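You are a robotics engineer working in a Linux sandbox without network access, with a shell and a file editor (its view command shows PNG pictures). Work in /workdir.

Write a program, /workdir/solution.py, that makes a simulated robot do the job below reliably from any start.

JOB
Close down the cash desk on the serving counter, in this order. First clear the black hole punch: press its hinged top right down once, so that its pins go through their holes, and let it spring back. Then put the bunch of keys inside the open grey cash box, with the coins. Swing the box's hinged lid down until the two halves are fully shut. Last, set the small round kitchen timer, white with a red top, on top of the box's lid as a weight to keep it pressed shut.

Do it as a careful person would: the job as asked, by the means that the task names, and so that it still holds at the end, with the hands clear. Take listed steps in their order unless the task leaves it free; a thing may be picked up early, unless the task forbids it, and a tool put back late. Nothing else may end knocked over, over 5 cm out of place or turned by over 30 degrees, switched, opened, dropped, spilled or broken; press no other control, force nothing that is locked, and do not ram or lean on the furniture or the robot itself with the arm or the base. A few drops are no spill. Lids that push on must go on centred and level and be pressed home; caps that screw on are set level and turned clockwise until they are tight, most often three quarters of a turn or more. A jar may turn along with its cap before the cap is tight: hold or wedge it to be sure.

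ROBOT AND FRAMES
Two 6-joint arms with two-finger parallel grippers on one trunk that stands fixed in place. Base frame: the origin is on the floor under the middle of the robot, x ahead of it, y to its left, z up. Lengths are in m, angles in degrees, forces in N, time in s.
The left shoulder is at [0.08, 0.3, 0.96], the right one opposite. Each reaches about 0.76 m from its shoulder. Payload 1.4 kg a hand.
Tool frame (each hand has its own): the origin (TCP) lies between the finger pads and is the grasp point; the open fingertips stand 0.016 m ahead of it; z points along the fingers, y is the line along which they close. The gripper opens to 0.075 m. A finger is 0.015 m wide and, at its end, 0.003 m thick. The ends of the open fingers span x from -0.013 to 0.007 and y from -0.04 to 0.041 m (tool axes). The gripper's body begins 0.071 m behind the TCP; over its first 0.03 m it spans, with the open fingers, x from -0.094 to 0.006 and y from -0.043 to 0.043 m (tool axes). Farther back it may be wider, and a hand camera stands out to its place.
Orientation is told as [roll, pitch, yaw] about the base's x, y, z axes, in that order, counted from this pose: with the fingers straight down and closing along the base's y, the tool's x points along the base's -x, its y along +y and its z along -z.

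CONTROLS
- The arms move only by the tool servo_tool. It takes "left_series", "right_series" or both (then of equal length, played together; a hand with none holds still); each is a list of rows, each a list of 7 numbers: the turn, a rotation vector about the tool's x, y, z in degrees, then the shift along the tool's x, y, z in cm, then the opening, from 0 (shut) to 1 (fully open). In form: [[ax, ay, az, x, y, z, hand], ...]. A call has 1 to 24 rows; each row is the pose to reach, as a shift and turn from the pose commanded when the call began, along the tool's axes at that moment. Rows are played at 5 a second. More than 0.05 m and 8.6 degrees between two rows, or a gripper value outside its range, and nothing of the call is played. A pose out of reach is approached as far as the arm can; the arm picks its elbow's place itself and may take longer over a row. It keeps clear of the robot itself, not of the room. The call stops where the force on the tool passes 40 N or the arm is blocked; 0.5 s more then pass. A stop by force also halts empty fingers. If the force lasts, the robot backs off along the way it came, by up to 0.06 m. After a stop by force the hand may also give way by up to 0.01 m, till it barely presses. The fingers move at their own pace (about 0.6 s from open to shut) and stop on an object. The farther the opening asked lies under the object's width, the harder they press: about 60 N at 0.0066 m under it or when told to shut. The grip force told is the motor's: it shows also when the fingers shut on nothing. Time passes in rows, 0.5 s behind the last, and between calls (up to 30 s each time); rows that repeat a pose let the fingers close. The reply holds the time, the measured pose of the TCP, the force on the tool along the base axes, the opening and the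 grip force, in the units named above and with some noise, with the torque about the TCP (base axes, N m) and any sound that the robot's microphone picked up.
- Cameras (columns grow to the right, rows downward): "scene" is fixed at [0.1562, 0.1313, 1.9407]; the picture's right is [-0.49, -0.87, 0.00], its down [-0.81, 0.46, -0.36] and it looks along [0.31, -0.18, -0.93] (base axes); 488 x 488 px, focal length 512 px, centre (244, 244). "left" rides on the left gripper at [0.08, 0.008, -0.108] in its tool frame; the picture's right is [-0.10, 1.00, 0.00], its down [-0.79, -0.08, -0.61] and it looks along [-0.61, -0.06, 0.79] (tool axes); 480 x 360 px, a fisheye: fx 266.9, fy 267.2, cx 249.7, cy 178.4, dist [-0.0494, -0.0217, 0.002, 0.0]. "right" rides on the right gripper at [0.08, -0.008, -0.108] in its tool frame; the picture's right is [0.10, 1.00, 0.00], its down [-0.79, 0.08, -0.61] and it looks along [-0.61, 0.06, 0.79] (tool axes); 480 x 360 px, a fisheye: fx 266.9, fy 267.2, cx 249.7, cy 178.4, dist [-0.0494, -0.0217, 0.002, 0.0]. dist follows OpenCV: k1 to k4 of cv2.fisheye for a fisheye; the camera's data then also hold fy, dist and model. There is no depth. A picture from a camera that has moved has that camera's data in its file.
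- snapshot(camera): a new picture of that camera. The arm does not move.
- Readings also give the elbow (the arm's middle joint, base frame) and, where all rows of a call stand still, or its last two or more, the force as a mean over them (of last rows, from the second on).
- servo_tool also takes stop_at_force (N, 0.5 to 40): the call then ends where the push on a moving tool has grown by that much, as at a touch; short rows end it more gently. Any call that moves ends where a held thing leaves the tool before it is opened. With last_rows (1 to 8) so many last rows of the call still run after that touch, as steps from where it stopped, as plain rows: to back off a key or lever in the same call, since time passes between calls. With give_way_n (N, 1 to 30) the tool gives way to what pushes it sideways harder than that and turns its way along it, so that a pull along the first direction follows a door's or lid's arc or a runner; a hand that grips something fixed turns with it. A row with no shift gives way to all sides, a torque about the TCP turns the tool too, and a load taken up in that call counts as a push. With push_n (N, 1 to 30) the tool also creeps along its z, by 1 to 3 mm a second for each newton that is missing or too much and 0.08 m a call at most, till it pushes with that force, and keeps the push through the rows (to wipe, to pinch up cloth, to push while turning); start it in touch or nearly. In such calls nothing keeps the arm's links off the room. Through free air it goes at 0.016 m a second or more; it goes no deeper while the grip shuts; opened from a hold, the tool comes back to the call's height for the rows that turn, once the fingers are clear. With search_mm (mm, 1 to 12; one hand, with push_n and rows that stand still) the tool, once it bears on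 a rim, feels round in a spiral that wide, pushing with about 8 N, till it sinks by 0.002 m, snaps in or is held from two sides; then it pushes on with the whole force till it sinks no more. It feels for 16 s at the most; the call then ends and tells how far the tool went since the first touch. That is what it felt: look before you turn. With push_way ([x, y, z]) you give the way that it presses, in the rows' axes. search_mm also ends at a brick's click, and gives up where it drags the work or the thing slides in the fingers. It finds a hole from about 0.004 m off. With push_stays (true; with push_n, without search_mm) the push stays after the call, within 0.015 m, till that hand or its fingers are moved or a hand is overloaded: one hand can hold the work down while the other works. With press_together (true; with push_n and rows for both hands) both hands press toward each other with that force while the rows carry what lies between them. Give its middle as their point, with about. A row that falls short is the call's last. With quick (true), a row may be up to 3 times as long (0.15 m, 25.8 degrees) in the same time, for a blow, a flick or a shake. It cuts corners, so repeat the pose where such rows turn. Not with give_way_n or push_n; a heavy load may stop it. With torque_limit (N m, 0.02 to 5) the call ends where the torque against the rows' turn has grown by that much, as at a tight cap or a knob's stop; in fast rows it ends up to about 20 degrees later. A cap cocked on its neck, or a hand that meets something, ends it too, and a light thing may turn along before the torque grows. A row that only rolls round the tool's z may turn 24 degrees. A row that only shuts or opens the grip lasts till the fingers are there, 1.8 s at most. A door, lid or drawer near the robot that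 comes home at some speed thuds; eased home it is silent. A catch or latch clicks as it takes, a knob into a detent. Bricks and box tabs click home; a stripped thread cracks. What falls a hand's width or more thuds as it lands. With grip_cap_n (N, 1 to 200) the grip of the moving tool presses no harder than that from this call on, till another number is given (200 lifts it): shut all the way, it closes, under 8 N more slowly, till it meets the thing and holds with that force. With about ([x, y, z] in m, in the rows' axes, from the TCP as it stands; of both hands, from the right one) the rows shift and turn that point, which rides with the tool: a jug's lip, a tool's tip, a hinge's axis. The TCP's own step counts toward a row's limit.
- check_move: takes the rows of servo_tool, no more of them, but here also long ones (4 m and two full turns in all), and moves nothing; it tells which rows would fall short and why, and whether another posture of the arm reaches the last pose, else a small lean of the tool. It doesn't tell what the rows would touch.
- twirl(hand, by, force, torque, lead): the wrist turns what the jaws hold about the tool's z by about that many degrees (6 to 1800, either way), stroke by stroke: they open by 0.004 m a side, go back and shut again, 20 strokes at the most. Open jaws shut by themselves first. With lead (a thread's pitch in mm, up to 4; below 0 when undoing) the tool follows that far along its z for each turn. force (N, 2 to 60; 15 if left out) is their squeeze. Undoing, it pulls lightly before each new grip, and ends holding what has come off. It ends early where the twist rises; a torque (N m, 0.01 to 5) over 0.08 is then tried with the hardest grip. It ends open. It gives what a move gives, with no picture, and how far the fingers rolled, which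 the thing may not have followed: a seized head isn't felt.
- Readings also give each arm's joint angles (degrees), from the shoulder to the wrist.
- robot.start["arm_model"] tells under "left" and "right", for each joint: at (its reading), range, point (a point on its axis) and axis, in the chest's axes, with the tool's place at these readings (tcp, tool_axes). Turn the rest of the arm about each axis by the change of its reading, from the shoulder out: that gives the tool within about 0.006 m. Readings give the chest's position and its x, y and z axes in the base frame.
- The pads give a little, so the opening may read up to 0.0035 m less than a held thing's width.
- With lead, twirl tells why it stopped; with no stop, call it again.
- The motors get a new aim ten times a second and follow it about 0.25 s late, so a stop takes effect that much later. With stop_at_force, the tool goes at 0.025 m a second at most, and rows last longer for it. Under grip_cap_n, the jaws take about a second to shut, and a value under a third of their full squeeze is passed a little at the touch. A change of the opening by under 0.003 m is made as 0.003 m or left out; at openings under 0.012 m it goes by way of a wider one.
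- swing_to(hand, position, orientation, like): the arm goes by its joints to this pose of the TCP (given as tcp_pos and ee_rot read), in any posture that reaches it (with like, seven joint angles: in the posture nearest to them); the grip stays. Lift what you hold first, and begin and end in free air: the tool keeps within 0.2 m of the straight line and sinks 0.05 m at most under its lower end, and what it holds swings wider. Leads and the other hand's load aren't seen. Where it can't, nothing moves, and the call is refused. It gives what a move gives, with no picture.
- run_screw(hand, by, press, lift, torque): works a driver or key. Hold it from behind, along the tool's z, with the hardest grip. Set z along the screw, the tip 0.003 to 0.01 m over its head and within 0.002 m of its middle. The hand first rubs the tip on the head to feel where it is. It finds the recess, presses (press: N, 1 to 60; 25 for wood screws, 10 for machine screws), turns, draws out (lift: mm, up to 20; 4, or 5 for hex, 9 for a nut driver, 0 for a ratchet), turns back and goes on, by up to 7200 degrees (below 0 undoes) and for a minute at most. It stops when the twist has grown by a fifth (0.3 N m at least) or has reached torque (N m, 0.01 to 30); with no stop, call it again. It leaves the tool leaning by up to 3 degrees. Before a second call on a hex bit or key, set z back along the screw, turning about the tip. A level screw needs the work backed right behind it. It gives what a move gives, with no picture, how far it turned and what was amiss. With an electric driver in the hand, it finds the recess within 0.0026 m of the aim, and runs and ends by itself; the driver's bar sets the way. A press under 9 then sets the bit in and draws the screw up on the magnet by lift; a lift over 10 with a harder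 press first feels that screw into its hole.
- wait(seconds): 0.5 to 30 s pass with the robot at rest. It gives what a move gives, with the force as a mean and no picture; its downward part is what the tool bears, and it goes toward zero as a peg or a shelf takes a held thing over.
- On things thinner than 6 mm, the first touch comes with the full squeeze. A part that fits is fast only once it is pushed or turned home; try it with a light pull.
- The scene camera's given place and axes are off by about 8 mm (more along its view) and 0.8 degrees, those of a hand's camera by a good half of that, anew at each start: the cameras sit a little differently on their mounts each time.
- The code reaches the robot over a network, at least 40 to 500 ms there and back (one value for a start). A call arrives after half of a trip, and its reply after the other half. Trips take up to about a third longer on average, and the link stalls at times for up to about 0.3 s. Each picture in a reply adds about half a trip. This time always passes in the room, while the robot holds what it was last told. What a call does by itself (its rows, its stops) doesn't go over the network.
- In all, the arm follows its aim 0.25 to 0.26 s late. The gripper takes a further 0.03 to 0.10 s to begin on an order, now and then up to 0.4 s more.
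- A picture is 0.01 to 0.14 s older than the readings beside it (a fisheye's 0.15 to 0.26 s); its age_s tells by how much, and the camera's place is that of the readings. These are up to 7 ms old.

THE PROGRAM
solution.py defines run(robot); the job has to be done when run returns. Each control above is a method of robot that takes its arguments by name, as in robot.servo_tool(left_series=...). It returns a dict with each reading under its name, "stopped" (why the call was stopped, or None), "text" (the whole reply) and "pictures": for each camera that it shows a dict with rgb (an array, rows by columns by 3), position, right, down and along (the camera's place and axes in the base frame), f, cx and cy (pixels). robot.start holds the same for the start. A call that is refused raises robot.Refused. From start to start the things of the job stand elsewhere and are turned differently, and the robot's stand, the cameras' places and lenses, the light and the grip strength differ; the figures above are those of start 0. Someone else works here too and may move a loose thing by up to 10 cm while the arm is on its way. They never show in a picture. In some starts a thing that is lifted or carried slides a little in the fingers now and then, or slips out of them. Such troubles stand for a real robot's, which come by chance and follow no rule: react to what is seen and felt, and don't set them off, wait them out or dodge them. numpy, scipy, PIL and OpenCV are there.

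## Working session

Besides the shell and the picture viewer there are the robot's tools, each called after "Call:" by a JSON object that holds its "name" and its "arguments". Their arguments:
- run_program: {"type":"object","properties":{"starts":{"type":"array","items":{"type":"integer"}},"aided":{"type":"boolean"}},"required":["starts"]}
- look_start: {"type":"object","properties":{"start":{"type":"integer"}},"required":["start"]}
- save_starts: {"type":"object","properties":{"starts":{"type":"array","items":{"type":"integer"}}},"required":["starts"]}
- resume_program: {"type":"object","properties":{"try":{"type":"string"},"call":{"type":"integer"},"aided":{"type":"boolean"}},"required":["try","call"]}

Start 0 reads:
clock: 0.0
left_tcp_pos: [0.3069, 0.2999, 0.8857]
left_ee_rot: [0.3, -0.3, -0.6]
left_contact_force: [0.5, -0.3, 0.7]
left_wrist_torque: [0.0, 0.01, -0.02]
left_width: 0.075
left_grip_force: 0.0
left_joint angles: [0.3, 7.8, 0.0, 118.2, 53.7, 90.3, -0.3]
left_elbow: [0.1159, 0.3, 1.222]
right_tcp_pos: [0.3083, -0.3002, 0.885]
right_ee_rot: [-0.3, -0.6, 0.5]
right_contact_force: [0.6, 0.2, -0.3]
right_wrist_torque: [-0.01, 0.01, 0.0]
right_width: 0.075
right_grip_force: 0.2
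right_joint angles: [0.2, 7.9, 0.0, 118.2, 53.3, 90.3, -0.3]
right_elbow: [0.1159, -0.3, 1.222]
chest position: [-0.0001, -0.0001, 0.9598]
chest axes: [[1.0, 0.0, 0.0], [0.0, 1.0, 0.0], [0.0, 0.0, 1.0]]
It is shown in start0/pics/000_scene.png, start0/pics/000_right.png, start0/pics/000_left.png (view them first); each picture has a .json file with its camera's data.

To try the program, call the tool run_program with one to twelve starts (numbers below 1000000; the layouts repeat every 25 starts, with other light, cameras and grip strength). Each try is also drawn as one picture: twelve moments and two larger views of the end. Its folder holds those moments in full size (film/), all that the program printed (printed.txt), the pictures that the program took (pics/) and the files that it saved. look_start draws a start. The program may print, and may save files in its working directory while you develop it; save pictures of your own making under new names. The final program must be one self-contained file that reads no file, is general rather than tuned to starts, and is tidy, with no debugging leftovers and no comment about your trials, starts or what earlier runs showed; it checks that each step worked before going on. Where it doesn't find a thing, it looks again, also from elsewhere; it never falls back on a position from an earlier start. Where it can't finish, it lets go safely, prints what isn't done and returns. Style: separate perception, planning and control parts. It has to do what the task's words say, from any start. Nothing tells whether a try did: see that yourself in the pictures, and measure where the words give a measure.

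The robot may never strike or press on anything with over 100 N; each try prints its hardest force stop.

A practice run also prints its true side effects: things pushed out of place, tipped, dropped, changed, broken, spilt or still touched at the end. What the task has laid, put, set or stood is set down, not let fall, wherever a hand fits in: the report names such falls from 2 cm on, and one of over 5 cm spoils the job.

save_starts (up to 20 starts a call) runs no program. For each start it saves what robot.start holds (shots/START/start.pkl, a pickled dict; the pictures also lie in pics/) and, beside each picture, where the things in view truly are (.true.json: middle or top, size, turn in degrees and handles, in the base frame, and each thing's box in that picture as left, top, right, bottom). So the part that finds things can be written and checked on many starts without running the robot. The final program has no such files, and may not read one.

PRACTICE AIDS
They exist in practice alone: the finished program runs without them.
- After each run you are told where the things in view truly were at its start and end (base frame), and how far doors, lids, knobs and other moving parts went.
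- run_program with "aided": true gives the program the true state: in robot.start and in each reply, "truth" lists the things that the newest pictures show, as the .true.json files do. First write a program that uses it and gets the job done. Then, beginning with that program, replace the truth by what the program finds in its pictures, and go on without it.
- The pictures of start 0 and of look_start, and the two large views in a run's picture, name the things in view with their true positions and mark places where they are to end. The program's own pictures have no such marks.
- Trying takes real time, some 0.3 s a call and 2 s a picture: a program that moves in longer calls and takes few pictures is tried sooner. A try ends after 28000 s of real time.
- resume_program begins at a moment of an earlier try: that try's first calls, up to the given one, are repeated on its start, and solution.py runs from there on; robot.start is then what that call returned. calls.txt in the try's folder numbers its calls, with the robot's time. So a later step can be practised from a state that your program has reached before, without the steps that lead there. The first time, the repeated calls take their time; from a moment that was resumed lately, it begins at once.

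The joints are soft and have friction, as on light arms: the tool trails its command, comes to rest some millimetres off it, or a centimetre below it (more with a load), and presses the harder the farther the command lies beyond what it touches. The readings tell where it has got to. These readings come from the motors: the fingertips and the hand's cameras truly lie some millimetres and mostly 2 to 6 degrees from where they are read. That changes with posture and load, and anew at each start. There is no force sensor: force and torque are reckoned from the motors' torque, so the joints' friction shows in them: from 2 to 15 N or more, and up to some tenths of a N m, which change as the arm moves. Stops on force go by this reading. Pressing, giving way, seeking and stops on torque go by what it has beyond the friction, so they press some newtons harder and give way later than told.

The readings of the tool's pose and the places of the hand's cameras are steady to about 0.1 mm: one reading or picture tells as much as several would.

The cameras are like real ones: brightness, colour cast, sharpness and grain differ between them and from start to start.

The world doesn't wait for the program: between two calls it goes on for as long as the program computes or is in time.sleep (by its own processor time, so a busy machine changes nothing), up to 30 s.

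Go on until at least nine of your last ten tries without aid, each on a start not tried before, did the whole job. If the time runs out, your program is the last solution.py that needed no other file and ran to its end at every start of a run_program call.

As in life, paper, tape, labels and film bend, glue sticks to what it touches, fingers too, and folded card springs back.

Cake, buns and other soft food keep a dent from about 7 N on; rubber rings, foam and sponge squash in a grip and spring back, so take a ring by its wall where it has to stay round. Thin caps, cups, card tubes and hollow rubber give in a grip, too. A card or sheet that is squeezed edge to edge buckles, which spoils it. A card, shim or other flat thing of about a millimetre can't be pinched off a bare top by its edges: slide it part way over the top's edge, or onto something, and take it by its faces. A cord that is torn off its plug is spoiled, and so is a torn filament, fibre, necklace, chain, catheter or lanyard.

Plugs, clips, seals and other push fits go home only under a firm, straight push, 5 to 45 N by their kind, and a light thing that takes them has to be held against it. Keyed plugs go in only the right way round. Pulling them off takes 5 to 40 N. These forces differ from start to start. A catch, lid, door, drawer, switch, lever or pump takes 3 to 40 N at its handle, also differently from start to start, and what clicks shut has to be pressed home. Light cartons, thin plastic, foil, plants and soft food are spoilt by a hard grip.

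```bash
cd /workdir; ls -laR . | head -50; for f in start0/pics/*.json; do echo $f; cat $f; echo; done; nproc; free -g; python3 -c "import cv2, scipy, numpy, sys; print(cv2.__version__, scipy.__version__, numpy.__version__, sys.version)"; pip list 2>/dev/null
```

```text
.:
total 16
drwxr-xr-x  4 agent agent 4096 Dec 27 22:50 .
drwxr-xr-x 22 root  root  4096 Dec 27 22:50 ..
drwxr-xr-x  2 agent agent 4096 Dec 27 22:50 pics
drwxr-xr-x  3 agent agent 4096 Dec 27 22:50 start0

./pics:
total 8
drwxr-xr-x 2 agent agent 4096 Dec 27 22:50 .
drwxr-xr-x 4 agent agent 4096 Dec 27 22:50 ..

./start0:
total 12
drwxr-xr-x 3 agent agent 4096 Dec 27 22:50 .
drwxr-xr-x 4 agent agent 4096 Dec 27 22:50 ..
drwxr-xr-x 2 agent agent 4096 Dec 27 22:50 pics

./start0/pics:
total 876
drwxr-xr-x 2 agent agent   4096 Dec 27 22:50 .
drwxr-xr-x 3 agent agent   4096 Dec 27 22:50 ..
-rw-r--r-- 1 agent agent    271 Jan  1  1970 000_left.json
-rw-r--r-- 1 agent agent 259042 Jan  1  1970 000_left.png
-rw-r--r-- 1 agent agent    271 Jan  1  1970 000_right.json
-rw-r--r-- 1 agent agent 227411 Jan  1  1970 000_right.png
-rw-r--r-- 1 agent agent    197 Jan  1  1970 000_scene.json
-rw-r--r-- 1 agent agent 381877 Jan  1  1970 000_scene.png
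start0/pics/000_left.json
{"position": [0.2268, 0.3081, 0.9926], "right": [0.1085, 0.9941, 0.0028], "down": [0.7829, -0.0872, 0.616], "along": [0.6126, -0.0646, -0.7877], "f": 266.9, "cx": 249.7, "cy": 178.4, "fy": 267.2, "dist": [-0.0494, -0.0217, 0.002, 0.0], "model": "fisheye", "age_s": 0.202}
start0/pics/000_right.json
{"position": [0.2274, -0.3079, 0.9927], "right": [-0.1047, 0.9945, -0.0089], "down": [0.7796, 0.0876, 0.62], "along": [0.6173, 0.0579, -0.7846], "f": 266.9, "cx": 249.7, "cy": 178.4, "fy": 267.2, "dist": [-0.0494, -0.0217, 0.002, 0.0], "model": "fisheye", "age_s": 0.239}
start0/pics/000_scene.json
{"position": [0.1562, 0.1313, 1.9407], "right": [-0.4948, -0.869, 0.0], "down": [-0.8103, 0.4614, -0.3614], "along": [0.314, -0.1788, -0.9324], "f": 512.3, "cx": 244.0, "cy": 244.0, "age_s": 0.065}
2
               total        used        free      shared  buff/cache   available
Mem:               3           0           3           0           0           3
Swap:              0           0           0
4.12.0 1.16.1 2.3.5 3.13.15 (main, Aug  5 2026, 12:25:43) [GCC 15.3.0]
```

View /workdir/start0/pics/000_scene.png

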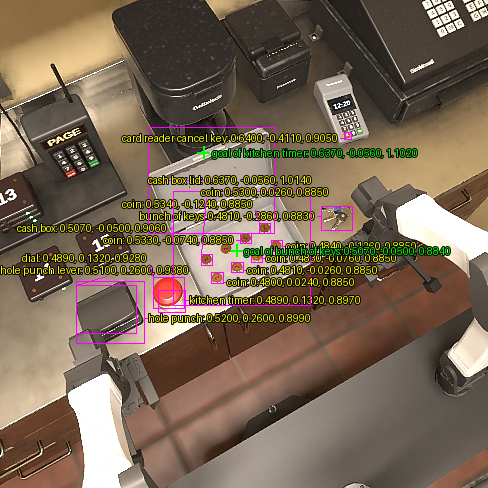

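View /workdir/start0/pics/000_right.png

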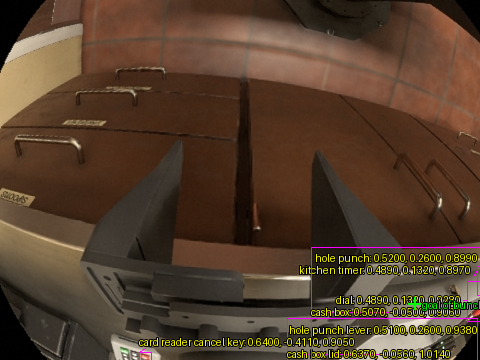

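View /workdir/start0/pics/000_left.png

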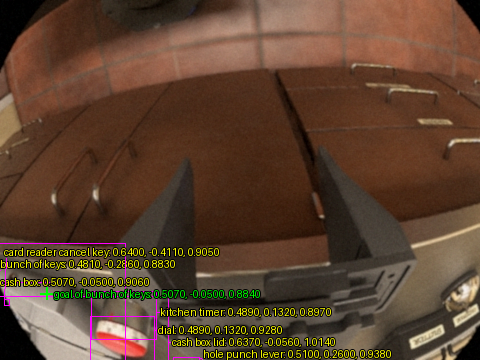

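Call:
{"name": "save_starts", "arguments": {"starts": [0,1,2,3,4,5,6,7,8,9,10,11,12,13,14,15,16,17,18,19]}}

```text
shots/0: start.pkl, pics/000_scene.true.json, pics/000_right.true.json, pics/000_left.true.json
shots/1: start.pkl, pics/000_scene.true.json, pics/000_right.true.json, pics/000_left.true.json
shots/2: start.pkl, pics/000_scene.true.json, pics/000_right.true.json, pics/000_left.true.json
shots/3: start.pkl, pics/000_scene.true.json, pics/000_right.true.json, pics/000_left.true.json
shots/4: start.pkl, pics/000_scene.true.json, pics/000_right.true.json, pics/000_left.true.json
shots/5: start.pkl, pics/000_scene.true.json, pics/000_right.true.json, pics/000_left.true.json
shots/6: start.pkl, pics/000_scene.true.json, pics/000_right.true.json, pics/000_left.true.json
shots/7: start.pkl, pics/000_scene.true.json, pics/000_right.true.json, pics/000_left.true.json
shots/8: start.pkl, pics/000_scene.true.json, pics/000_right.true.json, pics/000_left.true.json
shots/9: start.pkl, pics/000_scene.true.json, pics/000_right.true.json, pics/000_left.true.json
shots/10: start.pkl, pics/000_scene.true.json, pics/000_right.true.json, pics/000_left.true.json
shots/11: start.pkl, pics/000_scene.true.json, pics/000_right.true.json, pics/000_left.true.json
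shots/12: start.pkl, pics/000_scene.true.json, pics/000_right.true.json, pics/000_left.true.json
shots/13: start.pkl, pics/000_scene.true.json, pics/000_right.true.json, pics/000_left.true.json
shots/14: start.pkl, pics/000_scene.true.json, pics/000_right.true.json, pics/000_left.true.json
shots/15: start.pkl, pics/000_scene.true.json, pics/000_right.true.json, pics/000_left.true.json
shots/16: start.pkl, pics/000_scene.true.json, pics/000_right.true.json, pics/000_left.true.json
shots/17: start.pkl, pics/000_scene.true.json, pics/000_right.true.json, pics/000_left.true.json
shots/18: start.pkl, pics/000_scene.true.json, pics/000_right.true.json, pics/000_left.true.json
shots/19: start.pkl, pics/000_scene.true.json, pics/000_right.true.json, pics/000_left.true.json
```

Call:
{"name": "save_starts", "arguments": {"starts": [20,21,22,23,24,25,26,27,28,29,30,31,32,33,34,35,36,37,38,39]}}

```text
shots/20: start.pkl, pics/000_scene.true.json, pics/000_right.true.json, pics/000_left.true.json
shots/21: start.pkl, pics/000_scene.true.json, pics/000_right.true.json, pics/000_left.true.json
shots/22: start.pkl, pics/000_scene.true.json, pics/000_right.true.json, pics/000_left.true.json
shots/23: start.pkl, pics/000_scene.true.json, pics/000_right.true.json, pics/000_left.true.json
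shots/24: start.pkl, pics/000_scene.true.json, pics/000_right.true.json, pics/000_left.true.json
shots/25: start.pkl, pics/000_scene.true.json, pics/000_right.true.json, pics/000_left.true.json
shots/26: start.pkl, pics/000_scene.true.json, pics/000_right.true.json, pics/000_left.true.json
shots/27: start.pkl, pics/000_scene.true.json, pics/000_right.true.json, pics/000_left.true.json
shots/28: start.pkl, pics/000_scene.true.json, pics/000_right.true.json, pics/000_left.true.json
shots/29: start.pkl, pics/000_scene.true.json, pics/000_right.true.json, pics/000_left.true.json
shots/30: start.pkl, pics/000_scene.true.json, pics/000_right.true.json, pics/000_left.true.json
shots/31: start.pkl, pics/000_scene.true.json, pics/000_right.true.json, pics/000_left.true.json
shots/32: start.pkl, pics/000_scene.true.json, pics/000_right.true.json, pics/000_left.true.json
shots/33: start.pkl, pics/000_scene.true.json, pics/000_right.true.json, pics/000_left.true.json
shots/34: start.pkl, pics/000_scene.true.json, pics/000_right.true.json, pics/000_left.true.json
shots/35: start.pkl, pics/000_scene.true.json, pics/000_right.true.json, pics/000_left.true.json
shots/36: start.pkl, pics/000_scene.true.json, pics/000_right.true.json, pics/000_left.true.json
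shots/37: start.pkl, pics/000_scene.true.json, pics/000_right.true.json, pics/000_left.true.json
shots/38: start.pkl, pics/000_scene.true.json, pics/000_right.true.json, pics/000_left.true.json
shots/39: start.pkl, pics/000_scene.true.json, pics/000_right.true.json, pics/000_left.true.json
```

```bash
cd /workdir; ls -R shots/0; cat shots/0/pics/000_scene.true.json; echo; python3 -c "
import pickle
d=pickle.load(open('shots/0/start.pkl','rb'))
for k,v in d.items():
    if k=='pictures':
        for c,p in v.items():
            print(c,{a:(b if a!='rgb' else (b.shape,b.dtype)) for a,b in p.items()})
    else: print(k,repr(v))
"
```

```text
shots/0:
pics
start.pkl

shots/0/pics:
000_left.json
000_left.png
000_left.true.json
000_right.json
000_right.png
000_right.true.json
000_scene.json
000_scene.png
000_scene.true.json
{"time_s": 0.0, "things": [{"name": "hole punch lever", "centre": [0.51, 0.26, 0.938], "handles": [[0.483, 0.26, 0.952]], "moves": "turns", "axis": [0.0, -1.0, 0.0], "pivot": [0.549, 0.26, 0.914], "now": -0.0, "shut_open": [0.0, 16.0], "box": [76, 285, 136, 333]}, {"name": "bunch of keys", "centre": [0.481, -0.286, 0.883], "size": [0.07, 0.064, 0.007], "yaw": 82.0, "tilt": 0, "foot_top_z": [0.88, 0.887], "box": [321, 206, 352, 230]}, {"name": "cash box", "top": [0.507, -0.05, 0.884], "size": [0.229, 0.147], "yaw": -93.0}, {"name": "cash box lid", "centre": [0.637, -0.056, 1.014], "handles": [[0.643, -0.057, 1.1]], "moves": "turns", "axis": [0.05, 1.0, 0.0], "pivot": [0.593, -0.054, 0.934], "now": 105.0, "shut_open": [0.0, 105.0], "box": [148, 127, 274, 233]}, {"name": "kitchen timer", "centre": [0.489, 0.132, 0.897], "size": [0.062, 0.062, 0.034], "yaw": -92.0, "tilt": 0, "foot_top_z": [0.88, 0.914], "box": [158, 290, 185, 312]}, {"name": "hole punch", "centre":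 [0.52, 0.26, 0.899], "size": [0.115, 0.105, 0.038], "yaw": -90.0, "tilt": 0, "foot_top_z": [0.88, 0.918], "box": [76, 281, 144, 343]}, {"name": "coin", "centre": [0.484, -0.126, 0.885], "size": [0.024, 0.024, 0.002], "yaw": -109.0, "tilt": 0, "foot_top_z": [0.884, 0.886], "box": [271, 240, 282, 251]}, {"name": "dial", "centre": [0.489, 0.132, 0.928], "moves": "turns", "axis": [0.0, 0.0, -1.0], "pivot": [0.489, 0.132, 0.919], "now": 0.0, "shut_open": [0.0, 355.0], "box": [153, 277, 184, 308]}, {"name": "coin", "centre": [0.483, -0.076, 0.885], "size": [0.024, 0.024, 0.002], "yaw": -69.0, "tilt": 0, "foot_top_z": [0.884, 0.886], "box": [251, 251, 262, 262]}, {"name": "coin", "centre": [0.534, -0.124, 0.885], "size": [0.024, 0.024, 0.002], "yaw": 91.0, "tilt": 0, "foot_top_z": [0.884, 0.886], "box": [259, 223, 270, 233]}, {"name": "coin", "centre": [0.533, -0.074, 0.885], "size": [0.024, 0.024, 0.002], "yaw": 131.0, "tilt": 0, "foot_top_z": [0.884, 0.886], "box": [240, 233, 251, 243]}, {"name": "cash box", "centre": [0.507, -0.05, 0.906], "size": [0.25, 0.168, 0.053], "yaw": -93.0, "tilt": 0, "foot_top_z": [0.88, 0.933], "box": [173, 191, 310, 305]}, {"name": "coin", "centre": [0.481, -0.026, 0.885], "size": [0.024, 0.024, 0.002], "yaw": -29.0, "tilt": 0, "foot_top_z": [0.884, 0.886], "box": [231, 262, 243, 272]}, {"name": "coin", "centre": [0.48, 0.024, 0.885], "size": [0.024, 0.024, 0.002], "yaw": 11.0, "tilt": 0, "foot_top_z": [0.884, 0.886], "box": [211, 272, 223, 283]}, {"name": "card reader cancel key", "centre": [0.64, -0.411, 0.905], "handles": [[0.64, -0.411, 0.906]], "moves": "slides", "axis": [0.18, -0.03, -0.98], "now": -0.0, "shut_open": [0.0, 0.002], "box": [344, 132, 351, 139]}, {"name": "coin", "centre": [0.53, 0.026, 0.885], "size": [0.024, 0.024, 0.002],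 "yaw": -149.0, "tilt": 0, "foot_top_z": [0.884, 0.886], "box": [201, 254, 212, 265]}]}
stopped None
text 'clock: 0.0\nleft_tcp_pos: [0.3069, 0.2999, 0.8857]\nleft_ee_rot: [0.3, -0.3, -0.6]\nleft_contact_force: [0.5, -0.3, 0.7]\nleft_wrist_torque: [0.0, 0.01, -0.02]\nleft_width: 0.075\nleft_grip_force: 0.0\nleft_joint angles: [0.3, 7.8, 0.0, 118.2, 53.7, 90.3, -0.3]\nleft_elbow: [0.1159, 0.3, 1.222]\nright_tcp_pos: [0.3083, -0.3002, 0.885]\nright_ee_rot: [-0.3, -0.6, 0.5]\nright_contact_force: [0.6, 0.2, -0.3]\nright_wrist_torque: [-0.01, 0.01, 0.0]\nright_width: 0.075\nright_grip_force: 0.2\nright_joint angles: [0.2, 7.9, 0.0, 118.2, 53.3, 90.3, -0.3]\nright_elbow: [0.1159, -0.3, 1.222]\nchest position: [-0.0001, -0.0001, 0.9598]\nchest axes: [[1.0, 0.0, 0.0], [0.0, 1.0, 0.0], [0.0, 0.0, 1.0]]'
clock 0.0
left_tcp_pos [0.3069, 0.2999, 0.8857]
left_ee_rot [0.3, -0.3, -0.6]
left_contact_force [0.5, -0.3, 0.7]
left_wrist_torque [0.0, 0.01, -0.02]
left_width 0.075
left_grip_force 0.0
left_joint angles [0.3, 7.8, 0.0, 118.2, 53.7, 90.3, -0.3]
left_elbow [0.1159, 0.3, 1.222]
right_tcp_pos [0.3083, -0.3002, 0.885]
right_ee_rot [-0.3, -0.6, 0.5]
right_contact_force [0.6, 0.2, -0.3]
right_wrist_torque [-0.01, 0.01, 0.0]
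right_width 0.075
right_grip_force 0.2
right_joint angles [0.2, 7.9, 0.0, 118.2, 53.3, 90.3, -0.3]
right_elbow [0.1159, -0.3, 1.222]
chest position [-0.0001, -0.0001, 0.9598]
chest axes [[1.0, 0.0, 0.0], [0.0, 1.0, 0.0], [0.0, 0.0, 1.0]]
scene {'position': array([0.1562, 0.1313, 1.9407]), 'right': array([-0.4948, -0.869 ,  0.    ]), 'down': array([-0.8103,  0.4614, -0.3614]), 'along': array([ 0.314 , -0.1788, -0.9324]), 'f': 512.3, 'cx': 244.0, 'cy': 244.0, 'age_s': 0.065, 'rgb': ((488, 488, 3), dtype('uint8'))}
right {'position': array([ 0.2274, -0.3079,  0.9927]), 'right': array([-0.1047,  0.9945, -0.0089]), 'down': array([0.7796, 0.0876, 0.62  ]), 'along': array([ 0.6173,  0.0579, -0.7846]), 'f': 266.9, 'cx': 249.7, 'cy': 178.4, 'fy': 267.2, 'dist': array([-0.0494, -0.0217,  0.002 ,  0.    ]), 'model': 'fisheye', 'age_s': 0.239, 'rgb': ((360, 480, 3), dtype('uint8'))}
left {'position': array([0.2268, 0.3081, 0.9926]), 'right': array([0.1085, 0.9941, 0.0028]), 'down': array([ 0.7829, -0.0872,  0.616 ]), 'along': array([ 0.6126, -0.0646, -0.7877]), 'f': 266.9, 'cx': 249.7, 'cy': 178.4, 'fy': 267.2, 'dist': array([-0.0494, -0.0217,  0.002 ,  0.    ]), 'model': 'fisheye', 'age_s': 0.202, 'rgb': ((360, 480, 3), dtype('uint8'))}
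arm_model {'left': {'at': [0.3, 7.83, 0.0, 118.17, 53.68, 90.29, -0.3], 'range': [[-148.0, 173.0], [-88.0, 118.0], [0.0, 0.0], [2.0, 175.0], [-88.0, 88.0], [2.0, 178.0], [-118.0, 118.0]], 'point': [[0.06, 0.3, -0.0409], [0.08, 0.2999, 0.0], [0.08, 0.2999, 0.0], [0.1159, 0.2997, 0.2615], [0.3494, 0.2985, 0.1661], [0.3894, 0.2983, 0.0923], [0.3501, 0.2987, 0.0568]], 'axis': [[0.0, 0.0, -1.0], [0.0052, 1.0, 0.0], [0.0, 0.0, 0.0], [0.0052, 1.0, 0.0], [0.0052, 1.0, 0.0], [1.0, -0.0052, 0.0058], [-0.0058, -0.0049, 1.0]], 'slides': [False, False, False, False, False, False, False], 'tcp': [0.3068, 0.2998, -0.0744], 'tool_axes': [[-0.9999, 0.0104, -0.0058], [0.0104, 0.9999, 0.005], [0.0058, 0.0049, -1.0]]}, 'right': {'at': [0.2, 7.85, 0.0, 118.22, 53.28, 90.32, -0.27], 'range': [[-148.0, 173.0], [-88.0, 118.0], [0.0, 0.0], [2.0, 175.0], [-88.0, 88.0], [2.0, 178.0], [-118.0, 118.0]], 'point': [[0.06, -0.3, -0.0409], [0.08, -0.2999, 0.0], [0.08, -0.2999, 0.0], [0.1161, -0.2998, 0.2615], [0.3494, -0.2989, 0.1658], [0.3898, -0.2988, 0.0922], [0.3507, -0.2992, 0.0565]], 'axis': [[0.0, 0.0, 1.0], [-0.0036, 1.0, 0.0], [0.0, 0.0, 0.0], [-0.0036, 1.0, 0.0], [-0.0036, 1.0, 0.0], [-0.9999, -0.0036, -0.0113], [0.0114, -0.0055, -0.9999]], 'slides': [False, False, False, False, False, False, False], 'tcp': [0.3082, -0.3002, -0.075], 'tool_axes': [[-0.9999, -0.0083, -0.0113], [-0.0082, 1.0, -0.0056], [0.0114, -0.0055, -0.9999]]}}
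```

```bash
cd /workdir; mkdir -p work; cat > work/mont.py <<'E'
import pickle, numpy as np, cv2, sys
def load(s): return pickle.load(open(f'/workdir/shots/{s}/start.pkl','rb'))
if __name__=='__main__':
    for k in range(5):
        ims=[]
        for s in range(k*6,k*6+6):
            im=load(s)['pictures']['scene']['rgb'].copy()
            im=cv2.resize(im,(600,600),interpolation=cv2.INTER_CUBIC)
            cv2.putText(im,str(s),(5,25),0,0.9,(0,255,0),2)
            ims.append(im)
        M=np.vstack([np.hstack(ims[:3]),np.hstack(ims[3:])])
        cv2.imwrite(f'/workdir/work/m{k}.png',M[...,::-1])
E
python3 work/mont.py
python3 - <<'E'
import json,pickle,numpy as np
for s in range(30):
    t=json.load(open(f'/workdir/shots/{s}/pics/000_scene.true.json'))['things']
    d=pickle.load(open(f'/workdir/shots/{s}/start.pkl','rb'))
    o={}
    for x in t:
        if x['name']=='coin' or 'centre' not in x: continue
        o[x['name']]=x
    def f(n):
        if n not in o: return n+' --'
        x=o[n]; return f"{n.split()[-1]} {x['centre']} {x.get('yaw',x.get('now'))}"
    print(s,' | '.join(f(n) for n in ['hole punch','bunch of keys','cash box','cash box lid','kitchen timer']), len([x for x in t if x['name']=='coin']))
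    print('    ',[ (n,o[n].get('size')) for n in ['hole punch','bunch of keys','cash box','kitchen timer'] if n in o], d['left_tcp_pos'], d['chest position'], d['pictures']['scene']['position'], d['pictures']['scene']['f'], set(o)-{'hole punch','bunch of keys','cash box','cash box lid','kitchen timer','dial','hole punch lever'})
E
```

```text
0 punch [0.52, 0.26, 0.899] -90.0 | keys [0.481, -0.286, 0.883] 82.0 | box [0.507, -0.05, 0.906] -93.0 | lid [0.637, -0.056, 1.014] 105.0 | timer [0.489, 0.132, 0.897] -92.0 7
     [('hole punch', [0.115, 0.105, 0.038]), ('bunch of keys', [0.07, 0.064, 0.007]), ('cash box', [0.25, 0.168, 0.053]), ('kitchen timer', [0.062, 0.062, 0.034])] [0.3069, 0.2999, 0.8857] [-0.0001, -0.0001, 0.9598] [0.1562 0.1313 1.9407] 512.3 {'card reader cancel key'}
1 punch [0.47, 0.21, 0.899] -90.0 | keys [0.503, -0.371, 0.883] -58.0 | box [0.463, -0.128, 0.906] -125.0 | lid [0.569, -0.203, 1.014] 105.0 | timer [0.399, 0.09, 0.897] 55.0 8
     [('hole punch', [0.115, 0.105, 0.038]), ('bunch of keys', [0.07, 0.064, 0.007]), ('cash box', [0.25, 0.168, 0.053]), ('kitchen timer', [0.062, 0.062, 0.034])] [0.3064, 0.3001, 0.885] [-0.0, 0.0001, 0.9601] [0.2085 0.1434 2.011 ] 556.5 set()
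2 punch [0.57, 0.26, 0.899] -90.0 | keys [0.496, -0.31, 0.883] -96.0 | box [0.544, -0.105, 0.906] 101.0 | lid [0.416, -0.13, 1.014] 105.0 | timer [0.568, 0.128, 0.897] -108.0 6
     [('hole punch', [0.115, 0.105, 0.038]), ('bunch of keys', [0.07, 0.064, 0.007]), ('cash box', [0.25, 0.168, 0.053]), ('kitchen timer', [0.062, 0.062, 0.034])] [0.3978, 0.299, 0.8868] [0.0001, -0.0, 0.9601] [ 0.5162 -0.0273  1.9947] 543.6 {'guest pager'}
3 punch [0.52, 0.16, 0.899] -90.0 | keys [0.532, -0.506, 0.883] -152.0 | box [0.522, -0.209, 0.906] -176.0 | lid [0.532, -0.339, 1.014] 105.0 | timer [0.559, 0.036, 0.897] 26.0 7
     [('hole punch', [0.115, 0.105, 0.038]), ('bunch of keys', [0.07, 0.064, 0.007]), ('cash box', [0.25, 0.168, 0.053]), ('kitchen timer', [0.062, 0.062, 0.034])] [0.3066, 0.3012, 0.8865] [0.0, 0.0002, 0.96] [ 0.341  -0.175   2.0796] 467.2 {'guest pager', 'desk bell'}
4 punch [0.52, 0.21, 0.899] -90.0 | keys [0.466, -0.415, 0.883] -90.0 | box [0.551, -0.155, 0.906] -96.0 | lid [0.68, -0.169, 1.014] 105.0 | timer [0.509, 0.06, 0.897] -54.0 8
     [('hole punch', [0.115, 0.105, 0.038]), ('bunch of keys', [0.07, 0.064, 0.007]), ('cash box', [0.25, 0.168, 0.053]), ('kitchen timer', [0.062, 0.062, 0.034])] [0.3074, 0.2999, 0.885] [0.0, -0.0004, 0.96] [ 0.3686 -0.327   2.0082] 512.6 set()
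5 punch [0.52, 0.21, 0.899] -90.0 | keys [0.468, -0.442, 0.883] -13.0 | box [0.509, -0.09, 0.906] 7.0 | lid [0.493, 0.039, 1.014] 105.0 | timer [0.491, 0.08, 0.897] 83.0 7
     [('hole punch', [0.115, 0.105, 0.038]), ('bunch of keys', [0.07, 0.064, 0.007]), ('cash box', [0.25, 0.168, 0.053]), ('kitchen timer', [0.062, 0.062, 0.034])] [0.3047, 0.3001, 0.8846] [0.0, 0.0, 0.96] [ 0.2116 -0.058   2.0282] 516.6 {'guest pager'}
6 punch [0.57, 0.21, 0.899] -90.0 | keys [0.539, -0.292, 0.883] 42.0 | box [0.575, -0.098, 0.906] 4.0 | lid [0.565, 0.032, 1.014] 105.0 | timer [0.627, 0.06, 0.897] -167.0 7
     [('hole punch', [0.115, 0.105, 0.038]), ('bunch of keys', [0.07, 0.064, 0.007]), ('cash box', [0.25, 0.168, 0.053]), ('kitchen timer', [0.062, 0.062, 0.034])] [0.3973, 0.2971, 0.8857] [-0.0002, 0.0002, 0.9599] [0.7763 0.0044 2.3046] 670.4 {'guest pager'}
7 punch [0.57, 0.21, 0.899] -90.0 | keys [0.561, -0.396, 0.883] -167.0 | box [0.588, -0.104, 0.906] 20.0 | lid [0.544, 0.018, 1.014] 105.0 | timer [0.62, 0.086, 0.897] 88.0 6
     [('hole punch', [0.115, 0.105, 0.038]), ('bunch of keys', [0.07, 0.064, 0.007]), ('cash box', [0.25, 0.168, 0.053]), ('kitchen timer', [0.062, 0.062, 0.034])] [0.3974, 0.3009, 0.8846] [-0.0001, 0.0001, 0.9599] [ 0.3123 -0.1179  2.0107] 476.4 {'card reader cancel key', 'guest pager'}
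8 punch [0.52, 0.26, 0.899] -90.0 | keys [0.458, -0.307, 0.883] -145.0 | box [0.531, -0.095, 0.906] 174.0 | lid [0.517, -0.224, 1.014] 105.0 | timer [0.532, 0.126, 0.897] 90.0 7
     [('hole punch', [0.115, 0.105, 0.038]), ('bunch of keys', [0.07, 0.064, 0.007]), ('cash box', [0.25, 0.168, 0.053]), ('kitchen timer', [0.062, 0.062, 0.034])] [0.3067, 0.3025, 0.8864] [0.0001, -0.0003, 0.9599] [ 0.255  -0.061   1.9858] 571.2 {'card reader cancel key'}
9 punch [0.57, 0.26, 0.899] -90.0 | keys [0.539, -0.358, 0.883] 136.0 | box [0.579, -0.064, 0.906] 62.0 | lid [0.465, -0.002, 1.014] 105.0 | timer [0.574, 0.136, 0.897] -11.0 5
     [('hole punch', [0.115, 0.105, 0.038]), ('bunch of keys', [0.07, 0.064, 0.007]), ('cash box', [0.25, 0.168, 0.053]), ('kitchen timer', [0.062, 0.062, 0.034])] [0.3969, 0.3014, 0.884] [0.0, 0.0001, 0.9601] [ 0.536  -0.2817  1.9913] 483.9 {'card reader cancel key', 'card reader enter key', 'guest pager'}
10 punch [0.47, 0.21, 0.899] -90.0 | keys [0.515, -0.384, 0.883] 9.0 | box [0.46, -0.083, 0.906] -169.0 | lid [0.485, -0.211, 1.014] 105.0 | timer [0.437, 0.082, 0.897] -141.0 7
     [('hole punch', [0.115, 0.105, 0.038]), ('bunch of keys', [0.07, 0.064, 0.007]), ('cash box', [0.25, 0.168, 0.053]), ('kitchen timer', [0.062, 0.062, 0.034])] [0.3048, 0.2999, 0.8841] [-0.0, 0.0001, 0.9599] [ 0.5276 -0.0517  2.0321] 505.4 {'guest pager'}
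11 punch [0.57, 0.26, 0.899] -90.0 | keys [0.583, -0.342, 0.883] 108.0 | box [0.571, -0.087, 0.906] 61.0 | lid [0.457, -0.025, 1.014] 105.0 | timer [0.541, 0.139, 0.897] 137.0 6
     [('hole punch', [0.115, 0.105, 0.038]), ('bunch of keys', [0.07, 0.064, 0.007]), ('cash box', [0.25, 0.168, 0.053]), ('kitchen timer', [0.062, 0.062, 0.034])] [0.3945, 0.3026, 0.8894] [0.0001, -0.0001, 0.9599] [0.6845 0.142  1.9821] 490.8 {'card reader cancel key', 'card reader enter key'}
12 punch [0.52, 0.16, 0.899] -90.0 | keys [0.455, -0.395, 0.883] -58.0 | box [0.531, -0.164, 0.906] 43.0 | lid [0.442, -0.069, 1.014] 105.0 | timer [0.454, 0.052, 0.897] 91.0 8
     [('hole punch', [0.115, 0.105, 0.038]), ('bunch of keys', [0.07, 0.064, 0.007]), ('cash box', [0.25, 0.168, 0.053]), ('kitchen timer', [0.062, 0.062, 0.034])] [0.3055, 0.3001, 0.8842] [-0.0003, 0.0001, 0.9599] [ 0.355  -0.179   2.0301] 598.7 set()
13 punch [0.52, 0.21, 0.899] -90.0 | keys [0.473, -0.435, 0.883] -48.0 | box [0.503, -0.127, 0.906] -86.0 | lid [0.633, -0.118, 1.014] 105.0 | timer [0.479, 0.083, 0.897] 117.0 8
     [('hole punch', [0.115, 0.105, 0.038]), ('bunch of keys', [0.07, 0.064, 0.007]), ('cash box', [0.25, 0.168, 0.053]), ('kitchen timer', [0.062, 0.062, 0.034])] [0.3061, 0.2998, 0.8851] [0.0, -0.0001, 0.9602] [ 0.3155 -0.3017  2.0244] 508.4 set()
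14 punch [0.52, 0.21, 0.899] -90.0 | keys [0.599, -0.328, 0.883] 54.0 | box [0.528, -0.107, 0.906] 96.0 | lid [0.399, -0.121, 1.014] 105.0 | timer [0.453, 0.093, 0.897] -64.0 8
     [('hole punch', [0.115, 0.105, 0.038]), ('bunch of keys', [0.07, 0.064, 0.007]), ('cash box', [0.25, 0.168, 0.053]), ('kitchen timer', [0.062, 0.062, 0.034])] [0.3082, 0.3007, 0.8852] [0.0, -0.0001, 0.9601] [ 0.4922 -0.1673  2.0461] 503.5 set()
15 punch [0.52, 0.16, 0.899] -90.0 | keys [0.537, -0.416, 0.883] -47.0 | box [0.56, -0.173, 0.906] 85.0 | lid [0.43, -0.163, 1.014] 105.0 | timer [0.44, 0.037, 0.897] 154.0 6
     [('hole punch', [0.115, 0.105, 0.038]), ('bunch of keys', [0.07, 0.064, 0.007]), ('cash box', [0.25, 0.168, 0.053]), ('kitchen timer', [0.062, 0.062, 0.034])] [0.308, 0.2997, 0.8858] [0.0, -0.0002, 0.96] [ 0.5923 -0.2721  2.022 ] 496.0 {'card reader cancel key', 'desk bell'}
16 punch [0.52, 0.21, 0.899] -90.0 | keys [0.459, -0.344, 0.883] 88.0 | box [0.55, -0.1, 0.906] -94.0 | lid [0.68, -0.109, 1.014] 105.0 | timer [0.554, 0.093, 0.897] -119.0 7
     [('hole punch', [0.115, 0.105, 0.038]), ('bunch of keys', [0.07, 0.064, 0.007]), ('cash box', [0.25, 0.168, 0.053]), ('kitchen timer', [0.062, 0.062, 0.034])] [0.3061, 0.2998, 0.8849] [0.0001, 0.0, 0.96] [0.5214 0.1373 1.9968] 512.5 {'guest pager'}
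17 punch [0.52, 0.21, 0.899] -90.0 | keys [0.538, -0.296, 0.883] -13.0 | box [0.546, -0.12, 0.906] 4.0 | lid [0.537, 0.01, 1.014] 105.0 | timer [0.533, 0.079, 0.897] 108.0 7
     [('hole punch', [0.115, 0.105, 0.038]), ('bunch of keys', [0.07, 0.064, 0.007]), ('cash box', [0.25, 0.168, 0.053]), ('kitchen timer', [0.062, 0.062, 0.034])] [0.3073, 0.2975, 0.8853] [0.0, 0.0001, 0.9598] [ 0.3463 -0.2055  1.9751] 592.5 {'guest pager'}
18 punch [0.52, 0.21, 0.899] -90.0 | keys [0.502, -0.339, 0.883] 26.0 | box [0.531, -0.128, 0.906] 10.0 | lid [0.508, 0.0, 1.014] 105.0 | timer [0.569, 0.08, 0.897] 168.0 8
     [('hole punch', [0.115, 0.105, 0.038]), ('bunch of keys', [0.07, 0.064, 0.007]), ('cash box', [0.25, 0.168, 0.053]), ('kitchen timer', [0.062, 0.062, 0.034])] [0.3065, 0.2981, 0.886] [-0.0001, -0.0, 0.96] [ 0.626  -0.2002  1.9859] 537.3 set()
19 punch [0.52, 0.21, 0.899] -90.0 | keys [0.548, -0.405, 0.883] 173.0 | box [0.502, -0.134, 0.906] -176.0 | lid [0.51, -0.264, 1.014] 105.0 | timer [0.571, 0.082, 0.897] 86.0 6
     [('hole punch', [0.115, 0.105, 0.038]), ('bunch of keys', [0.07, 0.064, 0.007]), ('cash box', [0.25, 0.168, 0.053]), ('kitchen timer', [0.062, 0.062, 0.034])] [0.3084, 0.3013, 0.8854] [0.0001, 0.0001, 0.96] [0.4641 0.1859 2.0116] 626.5 {'card reader cancel key', 'card reader five key', 'card reader enter key'}
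20 punch [0.47, 0.16, 0.899] -90.0 | keys [0.477, -0.47, 0.883] -156.0 | box [0.465, -0.163, 0.906] -137.0 | lid [0.554, -0.258, 1.014] 105.0 | timer [0.483, 0.04, 0.897] 12.0 6
     [('hole punch', [0.115, 0.105, 0.038]), ('bunch of keys', [0.07, 0.064, 0.007]), ('cash box', [0.25, 0.168, 0.053]), ('kitchen timer', [0.062, 0.062, 0.034])] [0.3076, 0.3007, 0.8846] [-0.0, -0.0, 0.96] [ 0.4615 -0.1138  2.0682] 477.3 {'guest pager', 'desk bell'}
21 punch [0.57, 0.26, 0.899] -90.0 | keys [0.502, -0.221, 0.883] -58.0 | box [0.568, -0.035, 0.906] 8.0 | lid [0.549, 0.094, 1.014] 105.0 | timer [0.543, 0.127, 0.897] -57.0 6
     [('hole punch', [0.115, 0.105, 0.038]), ('bunch of keys', [0.07, 0.064, 0.007]), ('cash box', [0.25, 0.168, 0.053]), ('kitchen timer', [0.062, 0.062, 0.034])] [0.3987, 0.3021, 0.8918] [0.0001, -0.0, 0.9601] [0.1875 0.0084 1.926 ] 613.0 {'guest pager'}
22 punch [0.57, 0.26, 0.899] -90.0 | keys [0.613, -0.316, 0.883] 16.0 | box [0.566, -0.097, 0.906] -86.0 | lid [0.696, -0.087, 1.014] 105.0 | timer [0.485, 0.135, 0.897] -86.0 7
     [('hole punch', [0.115, 0.105, 0.038]), ('bunch of keys', [0.07, 0.064, 0.007]), ('cash box', [0.25, 0.168, 0.053]), ('kitchen timer', [0.062, 0.062, 0.034])] [0.396, 0.3016, 0.8857] [0.0001, -0.0001, 0.9599] [0.0166 0.1542 2.2824] 670.4 {'card reader cancel key'}
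23 punch [0.52, 0.21, 0.899] -90.0 | keys [0.479, -0.424, 0.883] -80.0 | box [0.529, -0.113, 0.906] 17.0 | lid [0.49, 0.011, 1.014] 105.0 | timer [0.54, 0.099, 0.897] 85.0 7
     [('hole punch', [0.115, 0.105, 0.038]), ('bunch of keys', [0.07, 0.064, 0.007]), ('cash box', [0.25, 0.168, 0.053]), ('kitchen timer', [0.062, 0.062, 0.034])] [0.3054, 0.3003, 0.8876] [-0.0, -0.0001, 0.9598] [ 0.2351 -0.3074  1.9976] 509.9 {'guest pager'}
24 punch [0.57, 0.21, 0.899] -90.0 | keys [0.589, -0.308, 0.883] -31.0 | box [0.572, -0.12, 0.906] 21.0 | lid [0.526, 0.002, 1.014] 105.0 | timer [0.487, 0.08, 0.897] 170.0 7
     [('hole punch', [0.115, 0.105, 0.038]), ('bunch of keys', [0.07, 0.064, 0.007]), ('cash box', [0.25, 0.168, 0.053]), ('kitchen timer', [0.062, 0.062, 0.034])] [0.3985, 0.2995, 0.8876] [0.0001, -0.0001, 0.9601] [ 0.4596 -0.0817  2.0064] 530.8 {'guest pager'}
25 punch [0.52, 0.26, 0.899] -90.0 | keys [0.481, -0.286, 0.883] 82.0 | box [0.507, -0.05, 0.906] -93.0 | lid [0.637, -0.056, 1.014] 105.0 | timer [0.489, 0.132, 0.897] -92.0 7
     [('hole punch', [0.115, 0.105, 0.038]), ('bunch of keys', [0.07, 0.064, 0.007]), ('cash box', [0.25, 0.168, 0.053]), ('kitchen timer', [0.062, 0.062, 0.034])] [0.3068, 0.298, 0.8851] [0.0, 0.0, 0.9599] [ 0.3587 -0.0933  1.9844] 561.9 {'card reader cancel key'}
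26 punch [0.47, 0.21, 0.899] -90.0 | keys [0.503, -0.371, 0.883] -58.0 | box [0.463, -0.128, 0.906] -125.0 | lid [0.569, -0.203, 1.014] 105.0 | timer [0.399, 0.09, 0.897] 55.0 8
     [('hole punch', [0.115, 0.105, 0.038]), ('bunch of keys', [0.07, 0.064, 0.007]), ('cash box', [0.25, 0.168, 0.053]), ('kitchen timer', [0.062, 0.062, 0.034])] [0.3061, 0.2985, 0.8849] [-0.0001, 0.0, 0.9601] [0.1598 0.0847 2.0116] 617.1 set()
27 punch [0.57, 0.26, 0.899] -90.0 | keys [0.496, -0.31, 0.883] -96.0 | box [0.544, -0.105, 0.906] 101.0 | lid [0.416, -0.13, 1.014] 105.0 | timer [0.568, 0.128, 0.897] -108.0 6
     [('hole punch', [0.115, 0.105, 0.038]), ('bunch of keys', [0.07, 0.064, 0.007]), ('cash box', [0.25, 0.168, 0.053]), ('kitchen timer', [0.062, 0.062, 0.034])] [0.3964, 0.2975, 0.8861] [0.0001, -0.0, 0.9602] [ 0.6168 -0.2721  1.938 ] 548.0 {'guest pager'}
28 punch [0.52, 0.16, 0.899] -90.0 | keys [0.532, -0.506, 0.883] -152.0 | box [0.522, -0.209, 0.906] -176.0 | lid [0.532, -0.339, 1.014] 105.0 | timer [0.559, 0.036, 0.897] 26.0 8
     [('hole punch', [0.115, 0.105, 0.038]), ('bunch of keys', [0.07, 0.064, 0.007]), ('cash box', [0.25, 0.168, 0.053]), ('kitchen timer', [0.062, 0.062, 0.034])] [0.3068, 0.2997, 0.8864] [-0.0001, -0.0001, 0.96] [ 0.4282 -0.1976  2.083 ] 441.6 {'desk bell'}
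29 punch [0.52, 0.21, 0.899] -90.0 | keys [0.466, -0.415, 0.883] -90.0 | box [0.551, -0.155, 0.906] -96.0 | lid [0.68, -0.169, 1.014] 105.0 | timer [0.509, 0.06, 0.897] -54.0 8
     [('hole punch', [0.115, 0.105, 0.038]), ('bunch of keys', [0.07, 0.064, 0.007]), ('cash box', [0.25, 0.168, 0.053]), ('kitchen timer', [0.062, 0.062, 0.034])] [0.3069, 0.3005, 0.8846] [-0.0003, -0.0001, 0.96] [ 0.3037 -0.1846  2.0298] 423.4 set()
```

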